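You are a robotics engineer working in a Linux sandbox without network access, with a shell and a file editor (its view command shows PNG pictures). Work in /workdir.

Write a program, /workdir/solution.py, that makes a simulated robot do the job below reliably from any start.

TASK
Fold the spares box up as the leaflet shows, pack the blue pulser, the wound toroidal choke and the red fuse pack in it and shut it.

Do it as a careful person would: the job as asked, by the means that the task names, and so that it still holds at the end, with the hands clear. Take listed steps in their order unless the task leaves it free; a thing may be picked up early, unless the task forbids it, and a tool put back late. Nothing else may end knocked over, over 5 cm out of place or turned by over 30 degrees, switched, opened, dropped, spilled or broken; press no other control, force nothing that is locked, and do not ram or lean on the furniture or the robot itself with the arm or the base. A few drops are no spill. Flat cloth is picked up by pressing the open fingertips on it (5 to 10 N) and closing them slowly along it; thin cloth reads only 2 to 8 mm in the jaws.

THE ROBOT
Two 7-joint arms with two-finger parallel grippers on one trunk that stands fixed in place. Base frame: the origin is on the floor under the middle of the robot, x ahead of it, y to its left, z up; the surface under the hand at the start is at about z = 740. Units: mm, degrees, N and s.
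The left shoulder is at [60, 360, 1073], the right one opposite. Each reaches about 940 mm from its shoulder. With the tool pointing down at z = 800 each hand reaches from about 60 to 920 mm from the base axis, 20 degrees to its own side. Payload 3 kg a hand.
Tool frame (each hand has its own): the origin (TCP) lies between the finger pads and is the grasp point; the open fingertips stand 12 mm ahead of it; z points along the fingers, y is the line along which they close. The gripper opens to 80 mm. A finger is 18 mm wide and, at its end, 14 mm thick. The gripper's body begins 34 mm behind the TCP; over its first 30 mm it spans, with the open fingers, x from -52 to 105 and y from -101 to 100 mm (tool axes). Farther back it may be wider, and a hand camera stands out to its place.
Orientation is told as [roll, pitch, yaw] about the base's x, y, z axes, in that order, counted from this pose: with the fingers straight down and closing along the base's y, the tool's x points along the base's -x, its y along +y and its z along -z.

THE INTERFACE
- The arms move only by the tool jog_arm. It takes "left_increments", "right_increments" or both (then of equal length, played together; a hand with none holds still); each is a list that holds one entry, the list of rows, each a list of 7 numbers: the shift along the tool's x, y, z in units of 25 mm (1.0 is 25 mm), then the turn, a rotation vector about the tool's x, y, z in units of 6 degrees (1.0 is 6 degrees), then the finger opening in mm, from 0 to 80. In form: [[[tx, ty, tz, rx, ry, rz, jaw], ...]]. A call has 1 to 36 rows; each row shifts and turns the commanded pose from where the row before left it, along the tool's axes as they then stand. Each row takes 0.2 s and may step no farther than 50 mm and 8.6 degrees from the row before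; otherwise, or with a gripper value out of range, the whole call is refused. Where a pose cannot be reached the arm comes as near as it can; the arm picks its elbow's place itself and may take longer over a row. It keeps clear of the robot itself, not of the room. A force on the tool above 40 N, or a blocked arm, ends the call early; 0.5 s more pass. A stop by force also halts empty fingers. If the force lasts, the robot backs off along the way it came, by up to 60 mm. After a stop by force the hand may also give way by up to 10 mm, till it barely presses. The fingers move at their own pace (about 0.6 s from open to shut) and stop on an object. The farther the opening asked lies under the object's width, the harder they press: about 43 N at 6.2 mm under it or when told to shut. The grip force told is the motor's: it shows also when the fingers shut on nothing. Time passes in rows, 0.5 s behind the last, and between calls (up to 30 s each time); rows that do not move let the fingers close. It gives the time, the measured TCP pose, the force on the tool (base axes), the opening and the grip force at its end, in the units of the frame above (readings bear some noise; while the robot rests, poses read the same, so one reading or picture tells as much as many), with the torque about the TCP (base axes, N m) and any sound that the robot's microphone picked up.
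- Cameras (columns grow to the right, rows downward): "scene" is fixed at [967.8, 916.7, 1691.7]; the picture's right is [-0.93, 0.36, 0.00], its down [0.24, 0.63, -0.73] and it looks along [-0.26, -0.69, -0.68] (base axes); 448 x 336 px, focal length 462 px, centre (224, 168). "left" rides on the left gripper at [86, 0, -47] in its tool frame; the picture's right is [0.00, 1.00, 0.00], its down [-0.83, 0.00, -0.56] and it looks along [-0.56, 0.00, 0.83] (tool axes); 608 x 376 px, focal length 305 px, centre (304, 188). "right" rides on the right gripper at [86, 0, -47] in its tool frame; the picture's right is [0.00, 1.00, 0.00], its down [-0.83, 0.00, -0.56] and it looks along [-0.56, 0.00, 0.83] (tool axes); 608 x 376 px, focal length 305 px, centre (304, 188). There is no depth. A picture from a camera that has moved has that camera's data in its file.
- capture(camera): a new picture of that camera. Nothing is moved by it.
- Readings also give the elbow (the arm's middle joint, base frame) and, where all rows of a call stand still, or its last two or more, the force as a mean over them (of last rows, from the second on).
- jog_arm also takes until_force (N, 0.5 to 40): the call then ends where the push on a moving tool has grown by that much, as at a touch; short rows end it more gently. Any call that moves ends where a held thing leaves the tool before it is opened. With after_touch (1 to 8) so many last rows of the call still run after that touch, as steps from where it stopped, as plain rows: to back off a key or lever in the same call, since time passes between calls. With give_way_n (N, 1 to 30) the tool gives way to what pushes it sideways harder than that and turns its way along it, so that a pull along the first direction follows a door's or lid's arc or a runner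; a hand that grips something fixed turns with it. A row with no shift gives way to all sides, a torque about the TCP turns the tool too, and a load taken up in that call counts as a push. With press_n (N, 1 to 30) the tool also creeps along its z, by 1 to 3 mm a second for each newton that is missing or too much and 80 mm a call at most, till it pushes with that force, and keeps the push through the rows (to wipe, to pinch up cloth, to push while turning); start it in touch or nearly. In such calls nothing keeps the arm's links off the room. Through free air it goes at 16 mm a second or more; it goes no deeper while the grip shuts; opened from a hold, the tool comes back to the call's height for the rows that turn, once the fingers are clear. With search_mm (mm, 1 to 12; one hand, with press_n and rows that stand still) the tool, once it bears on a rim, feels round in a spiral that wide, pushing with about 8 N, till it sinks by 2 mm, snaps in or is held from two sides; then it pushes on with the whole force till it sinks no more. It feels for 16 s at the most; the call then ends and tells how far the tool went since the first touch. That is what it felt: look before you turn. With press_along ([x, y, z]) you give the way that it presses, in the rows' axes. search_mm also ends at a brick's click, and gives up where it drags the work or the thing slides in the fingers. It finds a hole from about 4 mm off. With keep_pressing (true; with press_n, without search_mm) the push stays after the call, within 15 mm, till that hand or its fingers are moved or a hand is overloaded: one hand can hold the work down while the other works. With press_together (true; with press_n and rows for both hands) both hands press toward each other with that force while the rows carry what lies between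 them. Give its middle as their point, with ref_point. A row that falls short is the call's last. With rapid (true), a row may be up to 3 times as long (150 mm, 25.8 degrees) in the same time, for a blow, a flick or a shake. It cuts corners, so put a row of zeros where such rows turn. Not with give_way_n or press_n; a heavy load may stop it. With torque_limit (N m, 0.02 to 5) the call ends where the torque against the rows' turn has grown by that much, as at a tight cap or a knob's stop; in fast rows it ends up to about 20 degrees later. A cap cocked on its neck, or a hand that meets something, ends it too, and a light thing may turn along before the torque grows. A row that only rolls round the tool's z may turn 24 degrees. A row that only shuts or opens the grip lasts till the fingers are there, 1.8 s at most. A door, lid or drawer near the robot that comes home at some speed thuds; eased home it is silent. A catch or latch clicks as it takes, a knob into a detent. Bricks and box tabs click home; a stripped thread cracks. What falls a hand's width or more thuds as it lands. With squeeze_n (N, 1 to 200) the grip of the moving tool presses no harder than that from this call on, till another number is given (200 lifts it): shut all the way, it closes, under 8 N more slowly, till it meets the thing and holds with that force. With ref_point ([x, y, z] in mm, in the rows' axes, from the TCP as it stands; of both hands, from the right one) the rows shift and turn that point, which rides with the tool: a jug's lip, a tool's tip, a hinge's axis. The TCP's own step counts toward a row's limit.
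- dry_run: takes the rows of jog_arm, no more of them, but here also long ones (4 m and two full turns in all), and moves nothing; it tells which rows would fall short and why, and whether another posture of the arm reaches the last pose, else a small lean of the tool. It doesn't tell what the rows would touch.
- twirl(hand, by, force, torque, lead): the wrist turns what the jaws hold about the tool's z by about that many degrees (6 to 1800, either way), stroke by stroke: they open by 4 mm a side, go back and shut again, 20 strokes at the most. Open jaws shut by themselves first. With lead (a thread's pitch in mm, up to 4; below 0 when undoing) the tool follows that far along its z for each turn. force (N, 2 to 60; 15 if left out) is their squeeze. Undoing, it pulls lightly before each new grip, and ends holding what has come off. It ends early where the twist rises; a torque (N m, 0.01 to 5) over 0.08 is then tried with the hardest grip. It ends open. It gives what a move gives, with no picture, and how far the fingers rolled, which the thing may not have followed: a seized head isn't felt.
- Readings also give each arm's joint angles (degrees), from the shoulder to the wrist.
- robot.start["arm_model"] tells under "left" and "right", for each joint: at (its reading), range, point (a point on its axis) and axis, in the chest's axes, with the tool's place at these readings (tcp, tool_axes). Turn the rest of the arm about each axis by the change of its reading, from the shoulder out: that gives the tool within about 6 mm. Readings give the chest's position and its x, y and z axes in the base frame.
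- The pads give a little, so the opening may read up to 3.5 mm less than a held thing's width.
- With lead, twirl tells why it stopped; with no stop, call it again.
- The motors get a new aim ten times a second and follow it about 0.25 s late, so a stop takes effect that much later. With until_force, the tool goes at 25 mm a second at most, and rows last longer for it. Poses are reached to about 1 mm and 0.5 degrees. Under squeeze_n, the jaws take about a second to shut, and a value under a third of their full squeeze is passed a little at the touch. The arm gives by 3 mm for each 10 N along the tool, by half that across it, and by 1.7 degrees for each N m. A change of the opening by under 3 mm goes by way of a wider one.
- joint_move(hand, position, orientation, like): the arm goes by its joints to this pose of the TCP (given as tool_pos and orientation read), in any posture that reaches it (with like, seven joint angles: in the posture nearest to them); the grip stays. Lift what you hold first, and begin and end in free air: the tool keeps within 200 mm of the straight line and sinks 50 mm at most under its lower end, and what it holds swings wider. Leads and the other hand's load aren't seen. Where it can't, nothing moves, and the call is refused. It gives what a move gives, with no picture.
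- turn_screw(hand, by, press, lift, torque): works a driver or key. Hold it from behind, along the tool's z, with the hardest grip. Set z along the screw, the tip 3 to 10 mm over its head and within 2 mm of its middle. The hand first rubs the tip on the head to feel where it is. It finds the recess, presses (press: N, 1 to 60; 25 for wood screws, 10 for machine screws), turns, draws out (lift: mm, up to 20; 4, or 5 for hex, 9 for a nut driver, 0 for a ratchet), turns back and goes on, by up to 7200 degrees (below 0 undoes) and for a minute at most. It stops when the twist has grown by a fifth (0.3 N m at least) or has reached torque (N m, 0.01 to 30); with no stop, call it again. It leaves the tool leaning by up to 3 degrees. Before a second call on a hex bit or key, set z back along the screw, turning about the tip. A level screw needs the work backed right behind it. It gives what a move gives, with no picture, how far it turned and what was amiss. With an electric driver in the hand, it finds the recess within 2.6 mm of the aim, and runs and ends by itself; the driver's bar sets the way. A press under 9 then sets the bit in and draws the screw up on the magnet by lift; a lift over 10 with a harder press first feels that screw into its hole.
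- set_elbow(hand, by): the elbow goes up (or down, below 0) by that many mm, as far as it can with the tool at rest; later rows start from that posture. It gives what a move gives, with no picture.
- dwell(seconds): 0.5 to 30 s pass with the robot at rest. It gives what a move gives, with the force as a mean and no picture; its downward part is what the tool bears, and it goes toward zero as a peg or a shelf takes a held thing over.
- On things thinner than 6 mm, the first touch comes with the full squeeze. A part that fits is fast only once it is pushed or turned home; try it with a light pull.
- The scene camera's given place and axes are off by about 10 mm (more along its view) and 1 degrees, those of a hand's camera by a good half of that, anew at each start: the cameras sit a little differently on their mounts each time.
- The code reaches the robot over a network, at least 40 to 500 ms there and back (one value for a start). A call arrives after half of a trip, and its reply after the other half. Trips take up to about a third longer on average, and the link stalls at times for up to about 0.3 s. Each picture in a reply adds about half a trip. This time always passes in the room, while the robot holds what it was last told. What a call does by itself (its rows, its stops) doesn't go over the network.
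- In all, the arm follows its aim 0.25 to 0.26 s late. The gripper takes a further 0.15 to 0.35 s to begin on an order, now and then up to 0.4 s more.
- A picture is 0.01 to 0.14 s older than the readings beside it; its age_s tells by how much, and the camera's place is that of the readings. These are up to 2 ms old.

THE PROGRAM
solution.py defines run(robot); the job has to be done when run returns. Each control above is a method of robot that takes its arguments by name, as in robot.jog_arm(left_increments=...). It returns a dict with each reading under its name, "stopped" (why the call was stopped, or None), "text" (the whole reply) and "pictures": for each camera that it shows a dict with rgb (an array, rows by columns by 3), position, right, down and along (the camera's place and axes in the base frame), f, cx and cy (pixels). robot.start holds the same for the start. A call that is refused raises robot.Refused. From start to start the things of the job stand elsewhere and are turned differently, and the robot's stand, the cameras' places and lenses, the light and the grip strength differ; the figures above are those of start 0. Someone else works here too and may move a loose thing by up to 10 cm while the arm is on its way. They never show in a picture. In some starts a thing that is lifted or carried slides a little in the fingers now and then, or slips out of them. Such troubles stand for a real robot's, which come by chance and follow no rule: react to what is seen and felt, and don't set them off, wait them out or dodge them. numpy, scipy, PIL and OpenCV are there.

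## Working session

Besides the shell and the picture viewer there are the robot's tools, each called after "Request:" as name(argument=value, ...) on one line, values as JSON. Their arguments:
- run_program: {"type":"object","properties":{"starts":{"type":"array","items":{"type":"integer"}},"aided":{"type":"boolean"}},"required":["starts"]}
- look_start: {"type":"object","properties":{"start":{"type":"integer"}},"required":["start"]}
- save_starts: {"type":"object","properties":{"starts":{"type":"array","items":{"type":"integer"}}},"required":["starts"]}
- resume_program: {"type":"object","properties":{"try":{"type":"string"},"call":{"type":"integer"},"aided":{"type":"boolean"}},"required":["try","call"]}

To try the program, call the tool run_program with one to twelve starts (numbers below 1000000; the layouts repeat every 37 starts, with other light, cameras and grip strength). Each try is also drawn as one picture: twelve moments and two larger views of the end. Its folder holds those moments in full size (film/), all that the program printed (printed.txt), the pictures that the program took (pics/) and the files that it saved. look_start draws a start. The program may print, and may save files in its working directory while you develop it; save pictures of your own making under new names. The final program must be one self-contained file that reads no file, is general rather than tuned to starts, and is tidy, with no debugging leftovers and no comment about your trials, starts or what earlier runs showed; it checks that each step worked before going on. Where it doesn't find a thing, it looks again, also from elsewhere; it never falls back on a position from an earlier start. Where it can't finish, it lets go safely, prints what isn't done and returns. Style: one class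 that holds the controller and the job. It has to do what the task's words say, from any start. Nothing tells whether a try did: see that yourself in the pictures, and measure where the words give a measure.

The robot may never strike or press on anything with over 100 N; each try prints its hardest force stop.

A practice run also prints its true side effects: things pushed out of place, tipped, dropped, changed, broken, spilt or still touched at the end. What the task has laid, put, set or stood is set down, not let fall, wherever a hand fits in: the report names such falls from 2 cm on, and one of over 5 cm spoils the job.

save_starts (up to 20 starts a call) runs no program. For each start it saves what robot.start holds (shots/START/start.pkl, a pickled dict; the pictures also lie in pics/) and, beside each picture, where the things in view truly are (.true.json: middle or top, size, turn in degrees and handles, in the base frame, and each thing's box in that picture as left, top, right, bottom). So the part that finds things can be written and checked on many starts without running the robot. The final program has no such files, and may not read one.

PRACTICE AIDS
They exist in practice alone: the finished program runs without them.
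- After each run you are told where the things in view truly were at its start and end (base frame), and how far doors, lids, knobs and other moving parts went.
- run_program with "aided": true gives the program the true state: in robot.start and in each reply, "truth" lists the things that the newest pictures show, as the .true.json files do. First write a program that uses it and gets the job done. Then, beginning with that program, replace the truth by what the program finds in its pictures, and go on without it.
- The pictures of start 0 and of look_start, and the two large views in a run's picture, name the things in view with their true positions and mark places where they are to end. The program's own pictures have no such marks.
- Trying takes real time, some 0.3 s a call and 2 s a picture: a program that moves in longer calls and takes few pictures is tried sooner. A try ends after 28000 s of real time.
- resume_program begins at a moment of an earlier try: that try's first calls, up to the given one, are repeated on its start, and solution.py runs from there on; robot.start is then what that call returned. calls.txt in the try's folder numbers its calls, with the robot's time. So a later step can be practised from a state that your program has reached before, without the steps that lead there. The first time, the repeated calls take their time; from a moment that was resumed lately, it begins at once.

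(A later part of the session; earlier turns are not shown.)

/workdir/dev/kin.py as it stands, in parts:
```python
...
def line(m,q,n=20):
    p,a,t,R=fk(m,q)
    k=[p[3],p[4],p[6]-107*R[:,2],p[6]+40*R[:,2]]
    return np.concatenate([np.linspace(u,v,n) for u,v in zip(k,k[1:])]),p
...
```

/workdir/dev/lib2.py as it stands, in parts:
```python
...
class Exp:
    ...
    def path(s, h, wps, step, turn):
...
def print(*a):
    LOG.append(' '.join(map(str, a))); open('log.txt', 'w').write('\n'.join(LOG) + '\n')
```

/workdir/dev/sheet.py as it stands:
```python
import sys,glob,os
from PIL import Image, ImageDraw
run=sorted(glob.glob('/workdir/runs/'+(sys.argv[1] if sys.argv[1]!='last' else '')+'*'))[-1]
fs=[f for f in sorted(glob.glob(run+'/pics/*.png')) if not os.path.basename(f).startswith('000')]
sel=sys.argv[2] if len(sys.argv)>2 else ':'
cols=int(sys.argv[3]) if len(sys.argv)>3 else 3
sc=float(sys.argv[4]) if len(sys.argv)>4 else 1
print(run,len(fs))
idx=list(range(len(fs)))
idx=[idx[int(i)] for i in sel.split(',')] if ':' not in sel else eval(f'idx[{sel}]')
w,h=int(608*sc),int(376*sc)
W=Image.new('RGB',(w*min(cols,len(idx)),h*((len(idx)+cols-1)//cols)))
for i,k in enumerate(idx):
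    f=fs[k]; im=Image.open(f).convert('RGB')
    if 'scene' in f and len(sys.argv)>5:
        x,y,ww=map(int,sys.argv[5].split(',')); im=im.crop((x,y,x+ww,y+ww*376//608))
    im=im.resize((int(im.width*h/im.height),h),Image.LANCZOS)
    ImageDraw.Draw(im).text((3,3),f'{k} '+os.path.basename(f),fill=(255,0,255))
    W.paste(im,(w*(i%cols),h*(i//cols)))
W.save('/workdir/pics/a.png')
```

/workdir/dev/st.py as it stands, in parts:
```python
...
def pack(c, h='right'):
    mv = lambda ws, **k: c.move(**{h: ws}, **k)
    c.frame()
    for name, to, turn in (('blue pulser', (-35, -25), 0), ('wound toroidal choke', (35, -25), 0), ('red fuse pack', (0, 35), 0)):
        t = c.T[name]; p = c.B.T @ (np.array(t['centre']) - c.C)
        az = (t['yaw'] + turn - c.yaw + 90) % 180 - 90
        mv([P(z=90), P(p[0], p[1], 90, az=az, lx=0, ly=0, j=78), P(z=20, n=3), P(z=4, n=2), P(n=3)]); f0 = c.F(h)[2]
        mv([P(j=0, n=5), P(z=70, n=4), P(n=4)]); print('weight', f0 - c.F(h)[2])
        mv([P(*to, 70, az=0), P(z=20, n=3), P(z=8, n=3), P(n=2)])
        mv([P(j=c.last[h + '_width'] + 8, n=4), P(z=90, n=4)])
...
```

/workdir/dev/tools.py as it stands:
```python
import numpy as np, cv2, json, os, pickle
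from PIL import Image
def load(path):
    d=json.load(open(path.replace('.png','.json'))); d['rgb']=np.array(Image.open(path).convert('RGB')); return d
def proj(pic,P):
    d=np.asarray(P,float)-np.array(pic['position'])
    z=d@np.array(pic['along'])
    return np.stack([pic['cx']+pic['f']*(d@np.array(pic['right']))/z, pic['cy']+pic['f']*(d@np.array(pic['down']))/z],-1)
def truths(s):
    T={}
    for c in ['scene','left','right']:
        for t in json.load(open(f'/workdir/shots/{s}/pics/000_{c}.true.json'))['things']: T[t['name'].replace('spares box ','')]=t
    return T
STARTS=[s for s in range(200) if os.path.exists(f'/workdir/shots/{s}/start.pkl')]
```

View /workdir/pics/a.png

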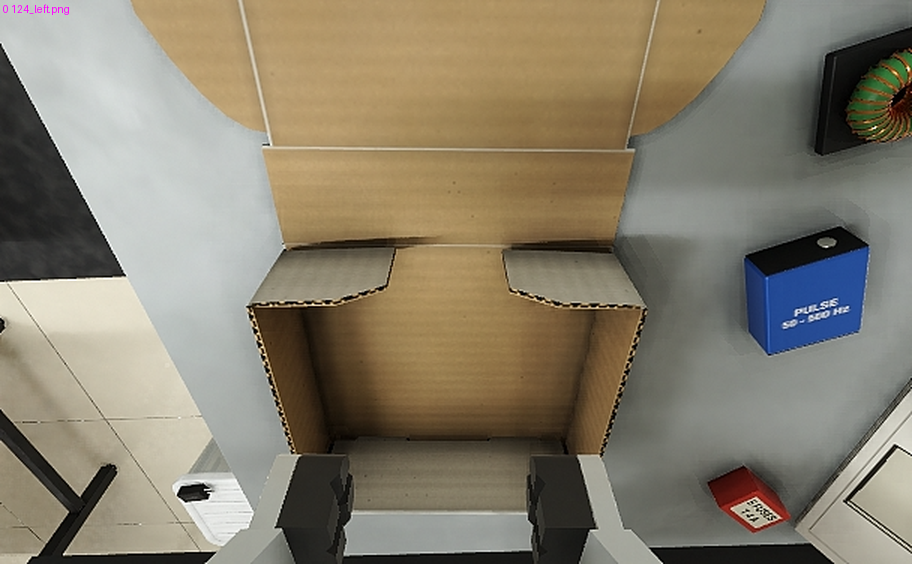

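```bash
cd /workdir && ls runs/003*/pics | grep png; python3 dev/sheet.py 003 :4 2 1.3
```

```text
000_left.png
000_right.png
000_scene.png
002_right.png
005_right.png
007_right.png
009_right.png
012_right.png
014_right.png
016_right.png
019_right.png
021_right.png
025_left.png
027_left.png
030_left.png
032_left.png
/workdir/runs/003_start4 13
```

View /workdir/pics/a.png

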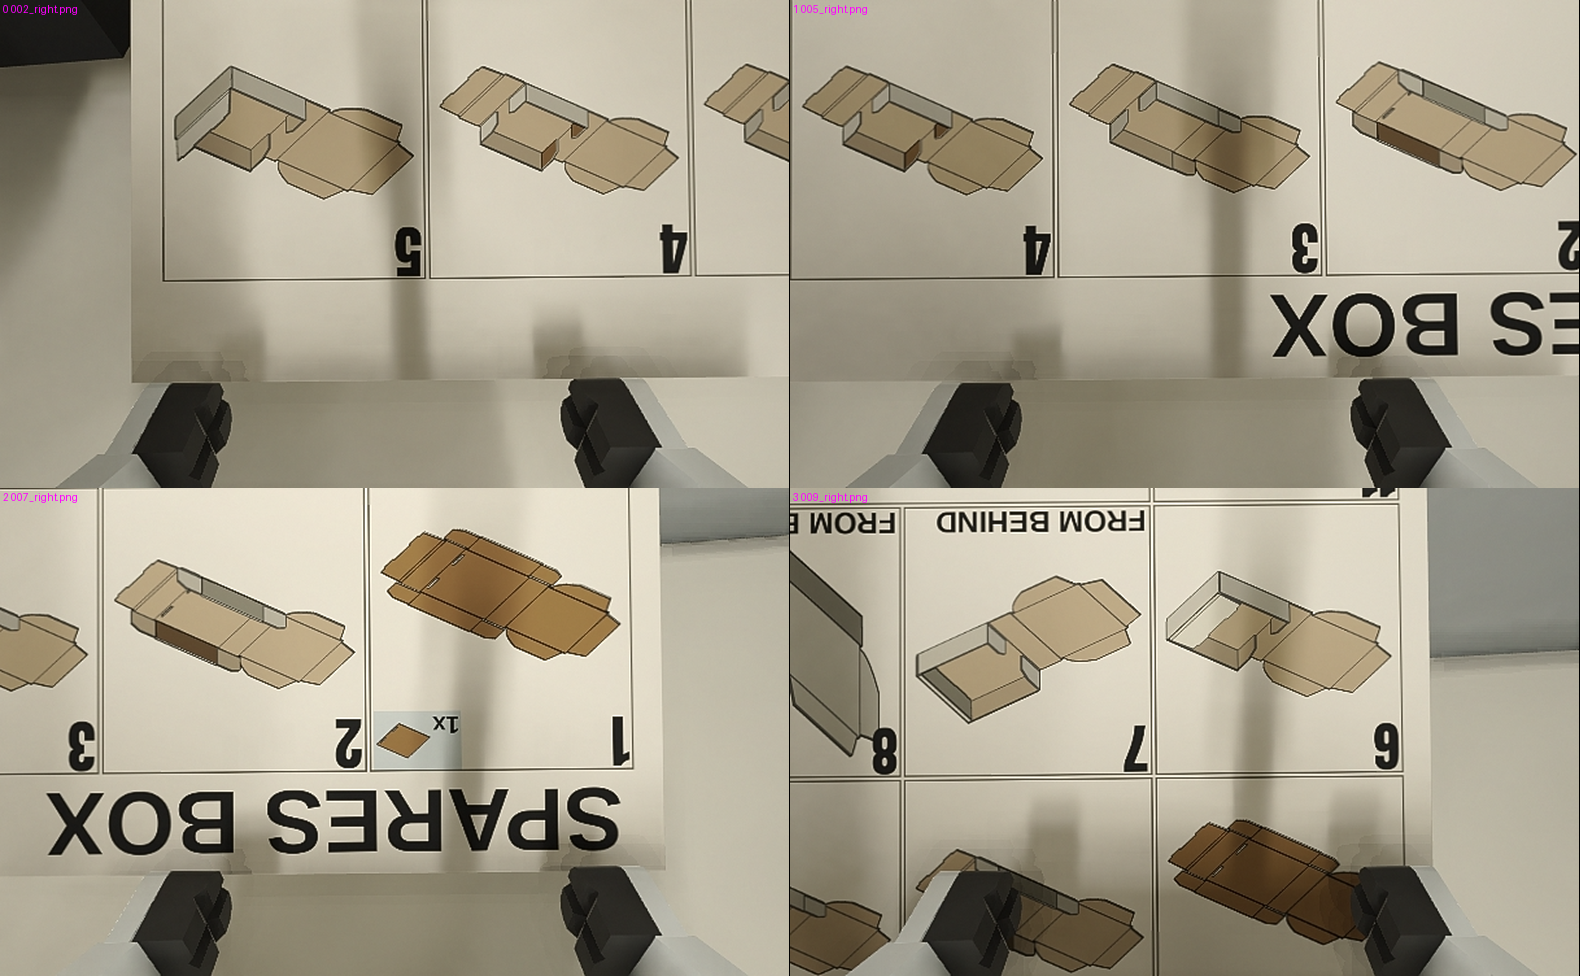

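```bash
cd /workdir && cat dev/kin.py; cat > dev/lay2.py <<'E'
import sys; sys.path.insert(0,'/workdir/dev')
from tools import *
from PIL import ImageDraw
half=[(0,-183),(78,-183),(83,-135),(130,-135),(130,131),(80,131),(116,178),(116,255),(77,275),(60,315),(0,315)]
out=np.array(half+[(-x,y) for x,y in half[::-1]])
S=0.24; W,Hh=int(1200*S),int(850*S)
im=Image.new('RGB',(W*6,Hh*7),'white'); d=ImageDraw.Draw(im)
ss=[s for s in STARTS if s<37 or s==44]
for i,s in enumerate(ss):
    T=truths(s); ox,oy=W*(i%6),Hh*(i//6)
    def px(P): return [(ox+(600-p[1])*S, oy+(1050-p[0])*S) for p in P]
    def put(t,pts):
        a=np.radians(t['yaw']); R=np.array([[np.cos(a),-np.sin(a)],[np.sin(a),np.cos(a)]]); return px(pts@R.T+t['centre'][:2])
    d.rectangle((ox,oy,ox+W,oy+Hh),outline='gray'); d.line(px([(300,600),(300,-600)]),fill='gray')
    d.polygon(put(T['spares box'],out),fill='tan'); sq=np.array([(-.5,-.5),(.5,-.5),(.5,.5),(-.5,.5)])
    d.polygon(put(T['spares box'],sq*160),outline='black')
    for n,c in (('blue pulser','blue'),('wound toroidal choke','green'),('red fuse pack','red'),('leaflet','gray')):
        if n in T: d.polygon(put(T[n],sq*T[n]['size'][:2]),fill=c)
    for sy in (360,-360): d.line(px([(60+800*np.cos(a),sy+800*np.sin(a)) for a in np.linspace(-1,1,40) if abs(sy+800*np.sin(a))<600]),fill='magenta')
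    d.text((ox+3,oy+3),f"{s} {T['spares box']['yaw']:.0f}",fill='black')
im.save('/workdir/pics/a.png')
E
python3 dev/lay2.py
```

```text
import numpy as np, pickle
from scipy.spatial.transform import Rotation as Rot
np.set_printoptions(precision=0,suppress=True,linewidth=200)
def fk(m,q):
    R=np.eye(3); t=np.array([0,0,1073.]); pts=[]; ax=[]
    for i in range(7):
        p=np.array(m['point'][i]); a=np.array(m['axis'][i])
        pts.append(R@p+t); ax.append(R@a)
        r=Rot.from_rotvec(a*(q[i]-m['at'][i]),degrees=True).as_matrix()
        t=t+R@(p-r@p); R=R@r
    return np.array(pts),np.array(ax),R@m['tcp']+t,R@np.array(m['tool_axes']).T
def line(m,q,n=20):
    p,a,t,R=fk(m,q)
    k=[p[3],p[4],p[6]-107*R[:,2],p[6]+40*R[:,2]]
    return np.concatenate([np.linspace(u,v,n) for u,v in zip(k,k[1:])]),p
if __name__=='__main__':
    M,D=pickle.load(open('/workdir/runs/020_start4/d.pkl','rb'))
    for d in D:
        if 'reach' not in d['text']: continue
        a,pa=line(M['left'],d['left_joint angles']); b,pb=line(M['right'],d['right_joint angles'])
        dd=np.linalg.norm(a[:,None]-b,axis=2); i,j=np.unravel_index(dd.argmin(),dd.shape)
        def sw(p):
            u=p[4]-p[0]; n=np.cross([0,0,1],u); return (p[3]-p[0])@n/np.linalg.norm(n)
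        print('meet' in d['text'],round(dd.min()),i,j,b[j]-a[i],'elbow off plane',round(sw(pa)),round(sw(pb)),'wr',round(np.linalg.norm(pa[4]-pa[0])),np.array(d['left_joint angles']),np.array(d['right_joint angles']))
```

View /workdir/pics/a.png

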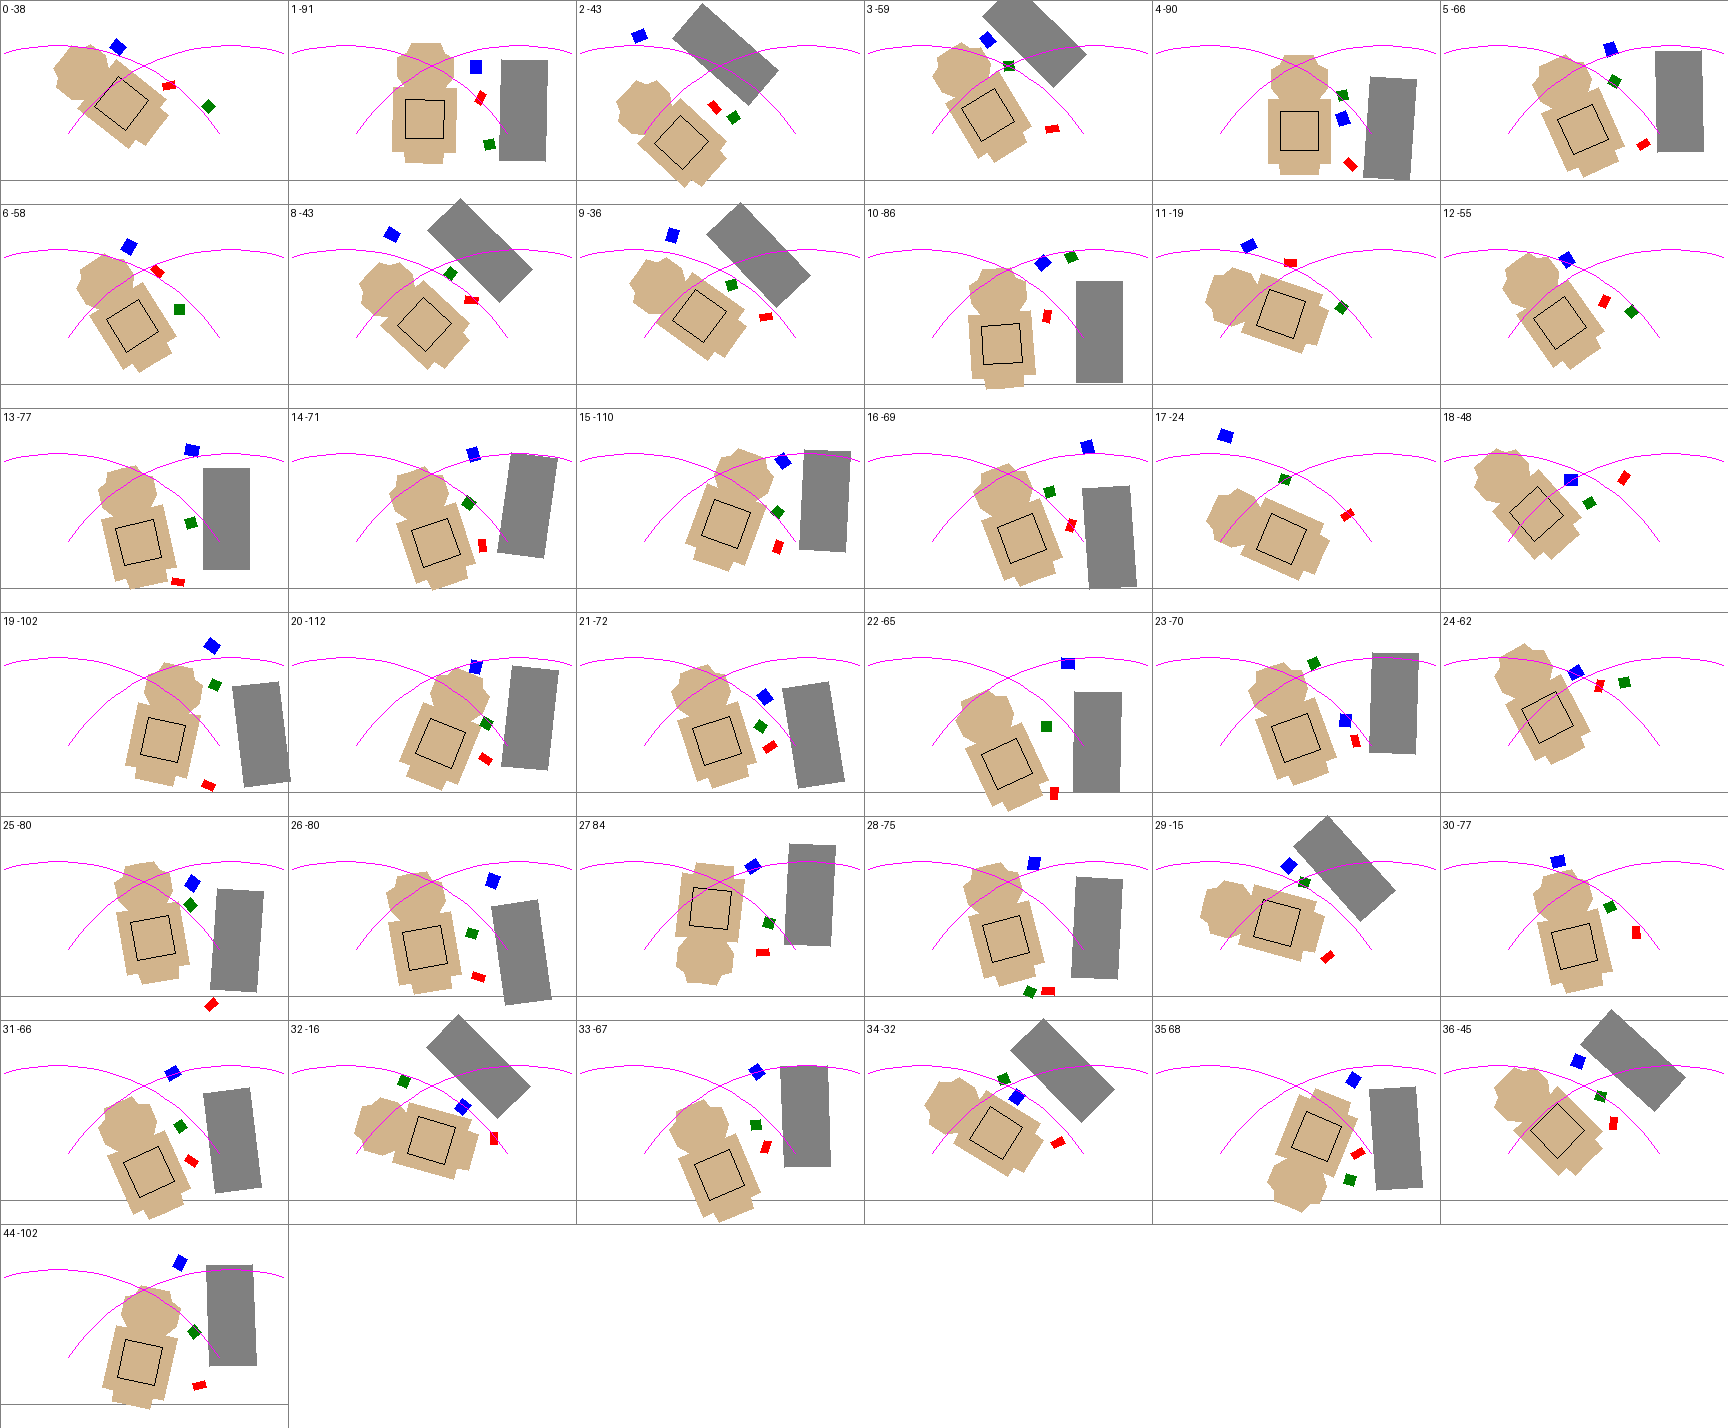

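```bash
cd /workdir && cat > dev/top.py <<'E'
import sys; sys.path.insert(0,'/workdir/dev')
from tools import *
ss=list(map(int,sys.argv[1].split(','))); S=3.0
X,Y=np.meshgrid(np.arange(1100,50,-S),np.arange(650,-600,-S),indexing='ij')
G=np.stack([X,Y,X*0+740],-1); out=[]
for s in ss:
    p=load(f'/workdir/shots/{s}/pics/000_scene.png'); uv=proj(p,G).astype(np.float32)
    im=cv2.remap(p['rgb'],uv[...,0],uv[...,1],cv2.INTER_CUBIC)
    for sy in (360,-360): cv2.circle(im,(int((650-sy)/S),int(1040/S)),int(800/S),(255,0,255),1)
    cv2.putText(im,str(s),(5,20),0,.7,(255,255,0),2); out.append(im)
while len(out)%4: out.append(out[0]*0)
Image.fromarray(np.vstack([np.hstack(out[i:i+4]) for i in range(0,len(out),4)])).save('/workdir/pics/a.png')
E
python3 dev/top.py 0,18,24,3,11,29,1,27,35,20,2,22
```

```text
(no output)
```

View /workdir/pics/a.png

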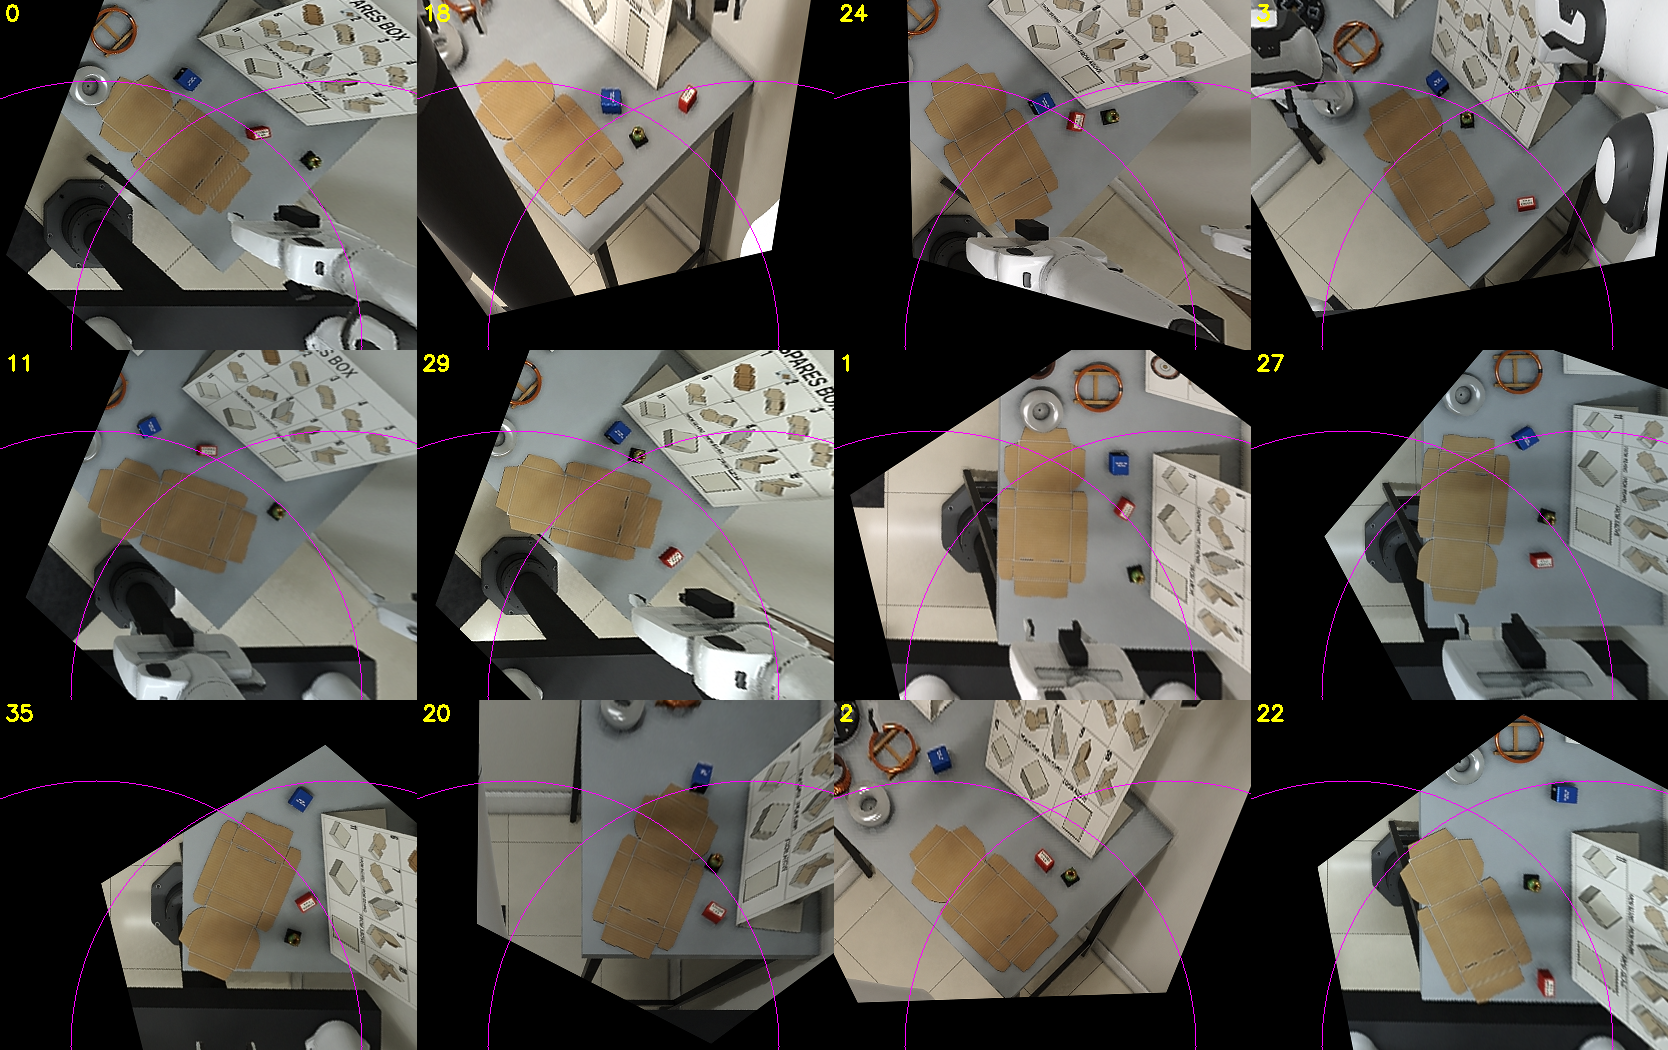

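```bash
cd /workdir && cat > dev/need.py <<'E'
import sys; sys.path.insert(0,'/workdir/dev')
from tools import *
def R(a): a=np.radians(a); return np.array([[np.cos(a),-np.sin(a)],[np.sin(a),np.cos(a)]])
SH={'left':np.array([60,360.]),'right':np.array([60,-360.])}
for s in [s for s in STARTS if s<37 or s==44]:
    T=truths(s); b=T['spares box']; C=np.array(b['centre'][:2]); M=R(b['yaw'])
    n=np.array([-C[1],C[0]])/np.linalg.norm(C)
    A='left' if M[:,1]@n>0 else 'right'; B='right' if A=='left' else 'left'
    m=-1 if (M[:,0]@n>0)==(A=='left') else 1; M=M*[m,1]
    def need(pa,pb):
        best=None
        for d in sorted(range(-300,300,5),key=abs):
            w=max([np.linalg.norm(C+M@(np.array(p)+[0,d])-SH[h]) for h,ps in((A,pa),(B,pb)) for p in ps])
            if w<785: return d
    t=need([(-143,10),(-30,10),(-90,115),(-45,118)],[(143,-10),(30,-10),(90,-115),(20,-194),(0,-76)])
    l=need([(-130,215),(-33,215),(-25,329)],[(33,205),(130,205),(25,170)])
    ps=[(M.T@(np.array(T[k]['centre'][:2])-C)).round().astype(int).tolist() for k in('blue pulser','wound toroidal choke','red fuse pack')]
    print(s,C,b['yaw'],A[0],m,'eff',round(np.degrees(np.arctan2(abs(M[:,0]@n),abs(M[:,1]@n)))),'tray',t,'lid',l,ps)
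E
python3 dev/need.py
```

```text
0 [618.  92.] -38.0 l 1 eff 46 tray 0 lid -180 [[175, 157], [214, -291], [180, -108]]
1 [553.  31.] -91.0 r -1 eff 86 tray 0 lid -130 [[-210, 223], [-273, -101], [-230, 93]]
2 [456. 159.] -43.0 l 1 eff 62 tray 0 lid -75 [[204, 431], [223, -87], [202, 1]]
3 [572.  82.] -59.0 l 1 eff 67 tray 0 lid -95 [[158, 268], [179, 129], [198, -188]]
4 [505. -14.] -90.0 l 1 eff 88 tray 0 lid -75 [[181, 51], [181, 147], [213, -140]]
5 [511.   4.] -66.0 l 1 eff 66 tray 0 lid 0 [[241, 258], [200, 129], [204, -160]]
6 [543.  48.] -58.0 l 1 eff 63 tray 0 lid -50 [[162, 287], [202, -45], [208, 137]]
8 [548.  30.] -43.0 l 1 eff 46 tray 0 lid -70 [[181, 353], [229, 66], [207, -74]]
9 [583.  85.] -36.0 l 1 eff 44 tray 0 lid -145 [[205, 289], [183, -33], [160, -226]]
10 [465.  26.] -86.0 l 1 eff 89 tray 0 lid -5 [[194, 325], [315, 342], [196, 104]]
11 [593.  61.] -19.0 l 1 eff 25 tray 0 lid -170 [[223, 219], [107, -230], [213, 33]]
12 [555.  99.] -55.0 l 1 eff 65 tray 0 lid -95 [[175, 199], [270, -132], [202, -33]]
13 [489.  21.] -77.0 l 1 eff 79 tray 0 lid 0 [[302, 323], [231, 32], [121, -197]]
14 [489. -16.] -71.0 l 1 eff 69 tray 0 lid 0 [[268, 296], [184, 111], [178, -75]]
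15 [566. -26.] -110.0 r -1 eff 73 tray 0 lid -60 [[-132, 327], [-185, 121], [-236, -15]]
16 [505. -58.] -69.0 l 1 eff 62 tray 0 lid -15 [[392, 259], [178, 140], [212, -20]]
17 [503.  60.] -24.0 l 1 eff 31 tray 0 lid -75 [[298, 387], [234, 88], [205, -209]]
18 [608. 199.] -48.0 l 1 eff 66 tray 0 lid -210 [[203, 9], [196, -114], [373, -134]]
19 [517. -79.] -102.0 r -1 eff 87 tray 0 lid -20 [[-119, 424], [-165, 269], [-225, -145]]
20 [504. -36.] -112.0 r -1 eff 72 tray 0 lid 0 [[-18, 349], [-146, 148], [-198, 10]]
21 [513.  12.] -72.0 l 1 eff 73 tray 0 lid -10 [[246, 111], [191, 0], [202, -92]]
22 [417.   5.] -65.0 l 1 eff 66 tray 0 lid 0 [[407, 270], [216, 71], [127, -195]]
23 [525.   0.] -70.0 l 1 eff 70 tray 0 lid -20 [[221, -2], [176, 267], [230, -96]]
24 [611. 152.] -62.0 l 1 eff 76 tray 0 lid -165 [[190, 108], [352, -22], [252, 14]]
25 [541. -37.] -80.0 l 1 eff 76 tray 0 lid -95 [[202, 196], [179, 109], [192, -316]]
26 [500.  29.] -80.0 l 1 eff 83 tray 0 lid -20 [[326, 226], [202, 25], [198, -157]]
27 [665.  41.] 84.0 l -1 eff 80 tray 110 lid 0 [[160, -193], [249, 36], [237, 160]]
28 [538.   7.] -75.0 l 1 eff 76 tray 0 lid -50 [[192, 274], [39, -239], [112, -256]]
29 [605.  80.] -15.0 l 1 eff 23 tray -5 lid -205 [[243, 13], [191, -68], [-82, -242]]
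30 [506.  39.] -77.0 l 1 eff 81 tray 0 lid -10 [[14, 361], [180, 127], [264, 0]]
31 [417. -20.] -66.0 l 1 eff 63 tray 0 lid 0 [[258, 335], [199, 120], [181, -32]]
32 [547.   3.] -16.0 l 1 eff 16 tray 0 lid -85 [[172, -88], [206, 178], [81, -248]]
33 [404.   2.] -67.0 l 1 eff 67 tray 0 lid 0 [[313, 335], [220, 132], [224, 32]]
34 [578.  49.] -32.0 l 1 eff 37 tray 0 lid -125 [[174, 5], [207, 93], [102, -239]]
35 [564. -86.] 68.0 l -1 eff 77 tray 0 lid 0 [[54, -277], [196, 115], [187, 0]]
36 [588. 109.] -45.0 l 1 eff 56 tray 0 lid -145 [[264, 143], [228, -25], [185, -141]]
44 [473.  16.] -102.0 r -1 eff 76 tray 0 lid 0 [[-76, 439], [-194, 171], [-262, -41]]
```

```bash
cd /workdir && cat > dev/clr.py <<'E'
import sys; sys.path.insert(0,'/workdir/dev')
from tools import *
def R(a): a=np.radians(a); return np.array([[np.cos(a),-np.sin(a),0],[np.sin(a),np.cos(a),0],[0,0,1]])
SH={'left':np.array([60,360.,1073]),'right':np.array([60,-360.,1073])}
U=lambda v:v/np.linalg.norm(v)
def arm(h,C,M,p):
    tip=C+M@np.array(p[:3],float); up=U(M@np.array([np.tan(np.radians(p[3])),np.tan(np.radians(p[4])),1]))
    T=tip+222*up; d=SH[h]-T; W=T+88*U(d-up*(d@up)); v=W-SH[h]; L=np.linalg.norm(v); v/=L
    a=(L*L+327**2-393**2)/(2*L); E=SH[h]+a*v+np.sqrt(max(0,327**2-a*a))*U(np.array([0,0,1])-v*v[2])
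    k=[E,W,T+30*up,tip+110*up]
    return np.concatenate([np.linspace(u,w,12) for u,w in zip(k,k[1:])]),L
def gap(A,B,C,M,pa,pb):
    a,la=arm(A,C,M,pa); b,lb=arm(B,C,M,pb)
    return round(np.linalg.norm(a[:,None]-b,axis=2).min()),round(max(la,lb))
if __name__=='__main__':
  C=np.array([397,-4,740.]); M=R(-93)
  print('038 trig',gap('left','right',C,M,(0,305,22,0,0),(0,166,5,0,-18)),'039 ok',gap('left','right',C,M,(-25,291,28,0,0),(26,162,5,0,-18)),gap('left','right',C,M,(-25,249,7,0,15),(26,162,5,0,-18)),'037 ok',gap('left','right',np.array([388,44,740.]),R(-87),(0,290,30,0,0),(0,166,5,0,-20)),'wings',gap('left','right',C,M,(-52,215,8,-15,0),(33,215,5,18,0)),'shut',gap('left','right',C,M,(-25,-9,74,0,20),(25,-75,61,0,-25)))
  C=np.array([507,-12,740.]); print('front',gap('left','right',C,M,(-45,118,5,0,20),(0,-77,71,0,10)),'ear',gap('left','right',C,M,(-45,-45,20,0,-12),(25,115,5,0,15)),gap('left','right',C,M,(-25,-70,20,0,-12),(25,115,5,0,15)),gap('left','right',C,M,(-25,45,20,0,12),(25,-115,5,0,-15)))
  for s in [s for s in STARTS if s<37 or s==44]:
    b=truths(s)['spares box']; C=np.array([*b['centre'][:2],740]); M=R(b['yaw'])
    n=U(np.array([-C[1],C[0],0])); A='left' if M[:,1]@n>0 else 'right'; B='right' if A=='left' else 'left'
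    m=-1 if (M[:,0]@n>0)==(A=='left') else 1; M=M*[m,1,1]
    g=lambda pa,pb,d=0: gap(A,B,C+M[:,1]*d,M,pa,pb)[0]
    d=next(d for d in range(0,-300,-5) if max(gap(A,B,C+M[:,1]*d,M,pa,pb)[1] for pa,pb in (((-130,225,0,0,0),(33,205,3,18,0)),((-33,225,0,-18,0),(130,205,3,0,0)),((-25,329,0,0,0),(25,170,3,0,-8))))<705)
    print(s,b['centre'][2],'e',round(np.degrees(np.arctan2(abs(M[:,0]@n),abs(M[:,1]@n)))),
      'side',g((-100,25,35,-8,0),(28,-25,3,12,0)),g((-49,25,20,-22,0),(48,-25,3,0,0)),g((-28,25,3,-12,0),(49,-25,20,22,0)),
      'earF',g((-45,130,3,0,18),(-110,-110,11,0,-12)),g((-25,-60,20,0,-12),(45,130,3,0,18)),
      'earB',g((110,110,11,0,12),(45,-130,3,0,-18)),g((-45,-130,3,0,-18),(25,45,20,0,12)),
      'front',g((-45,130,5,0,20),(10,-77,71,0,10)),'tip',g((-30,235,3,0,18),(25,104,160,0,-20),max(d,-100)),
      'wing',g((-93,225,28,-8,0),(33,205,3,18,0),d),g((-52,225,8,-18,0),(33,205,3,18,0),d),'flap',g((-25,291,28,0,8),(25,170,3,0,-8),d),d)
E
python3 dev/clr.py
```

```text
038 trig (113, 664) 039 ok (145, 639) (150, 656) 037 ok (121, 604) wings (148, 543) shut (159, 447)
front (139, 649) ear (201, 615) (202, 615) (200, 563)
0 741.0 e 46 side 177 147 150 earF 290 9 earB 304 36 front 243 tip 235 wing 179 154 flap 162 -180
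1 741.0 e 86 side 177 147 150 earF 137 189 earB 178 223 front 163 tip 162 wing 179 154 flap 137 -130
2 741.0 e 62 side 177 147 150 earF 283 77 earB 304 139 front 218 tip 214 wing 179 154 flap 162 -75
3 741.0 e 67 side 177 147 150 earF 235 96 earB 265 140 front 206 tip 203 wing 179 154 flap 162 -90
4 741.0 e 88 side 177 147 150 earF 166 209 earB 200 238 front 160 tip 160 wing 179 154 flap 132 -75
5 741.0 e 66 side 177 147 150 earF 245 128 earB 274 184 front 211 tip 196 wing 179 154 flap 159 0
6 741.0 e 63 side 177 147 150 earF 254 87 earB 281 154 front 216 tip 207 wing 179 154 flap 162 -50
8 741.0 e 46 side 177 147 150 earF 299 23 earB 304 129 front 243 tip 235 wing 179 154 flap 162 -75
9 741.0 e 44 side 177 147 150 earF 301 5 earB 304 84 front 243 tip 239 wing 179 154 flap 162 -145
10 741.0 e 89 side 177 147 150 earF 199 214 earB 230 241 front 164 tip 157 wing 179 154 flap 130 -5
11 741.0 e 25 side 177 147 150 earF 304 21 earB 304 74 front 243 tip 247 wing 179 154 flap 162 -170
12 741.0 e 65 side 177 147 150 earF 249 87 earB 277 135 front 210 tip 209 wing 179 154 flap 162 -95
13 741.0 e 79 side 177 147 150 earF 216 178 earB 246 216 front 184 tip 174 wing 179 154 flap 141 0
14 741.0 e 69 side 177 147 150 earF 239 155 earB 269 200 front 206 tip 192 wing 179 154 flap 155 0
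15 741.0 e 73 side 177 147 150 earF 209 125 earB 239 177 front 195 tip 188 wing 179 154 flap 153 -60
16 741.0 e 62 side 177 147 150 earF 248 139 earB 274 189 front 218 tip 204 wing 179 154 flap 162 -15
17 741.0 e 31 side 177 147 150 earF 304 16 earB 304 116 front 243 tip 247 wing 179 154 flap 162 -75
18 741.0 e 66 side 177 147 150 earF 233 72 earB 263 86 front 202 tip 202 wing 179 154 flap 162 -210
19 741.0 e 87 side 177 147 150 earF 195 181 earB 227 217 front 165 tip 158 wing 179 154 flap 132 -15
20 741.0 e 72 side 177 147 150 earF 236 141 earB 266 192 front 199 tip 187 wing 179 154 flap 151 0
21 741.0 e 73 side 177 147 150 earF 224 151 earB 254 198 front 196 tip 185 wing 179 154 flap 150 -10
22 741.0 e 66 side 177 147 150 earF 272 167 earB 298 207 front 218 tip 204 wing 179 154 flap 162 0
23 741.0 e 70 side 177 147 150 earF 229 136 earB 258 188 front 202 tip 191 wing 179 154 flap 155 -20
24 741.0 e 76 side 177 147 150 earF 195 119 earB 227 133 front 182 tip 183 wing 179 154 flap 155 -160
25 741.0 e 76 side 177 147 150 earF 188 161 earB 218 205 front 187 tip 186 wing 179 154 flap 150 -95
26 741.0 e 83 side 177 147 150 earF 201 186 earB 233 221 front 174 tip 167 wing 179 154 flap 137 -20
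27 741.0 e 80 side 177 147 150 earF 179 178 earB 119 141 front 211 tip 247 wing 179 154 flap 162 0
28 741.0 e 76 side 177 147 150 earF 204 151 earB 236 197 front 189 tip 183 wing 179 154 flap 149 -55
29 741.0 e 23 side 177 147 150 earF 304 16 earB 304 49 front 243 tip 247 wing 179 154 flap 162 -205
30 741.0 e 81 side 177 147 150 earF 207 175 earB 238 214 front 178 tip 171 wing 179 154 flap 139 -15
31 741.0 e 63 side 177 147 150 earF 274 169 earB 299 207 front 222 tip 207 wing 179 154 flap 162 0
32 741.0 e 16 side 177 147 150 earF 304 15 earB 304 88 front 243 tip 247 wing 179 154 flap 162 -85
33 741.0 e 67 side 177 147 150 earF 271 177 earB 297 213 front 216 tip 202 wing 179 154 flap 162 0
34 741.0 e 37 side 177 147 150 earF 304 12 earB 304 110 front 243 tip 247 wing 179 154 flap 162 -130
35 741.0 e 77 side 177 147 150 earF 238 174 earB 206 131 front 232 tip 247 wing 179 154 flap 162 0
36 741.0 e 56 side 177 147 150 earF 270 40 earB 294 70 front 227 tip 222 wing 179 154 flap 162 -145
44 741.0 e 76 side 177 147 150 earF 223 182 earB 253 218 front 192 tip 180 wing 179 154 flap 146 0
```

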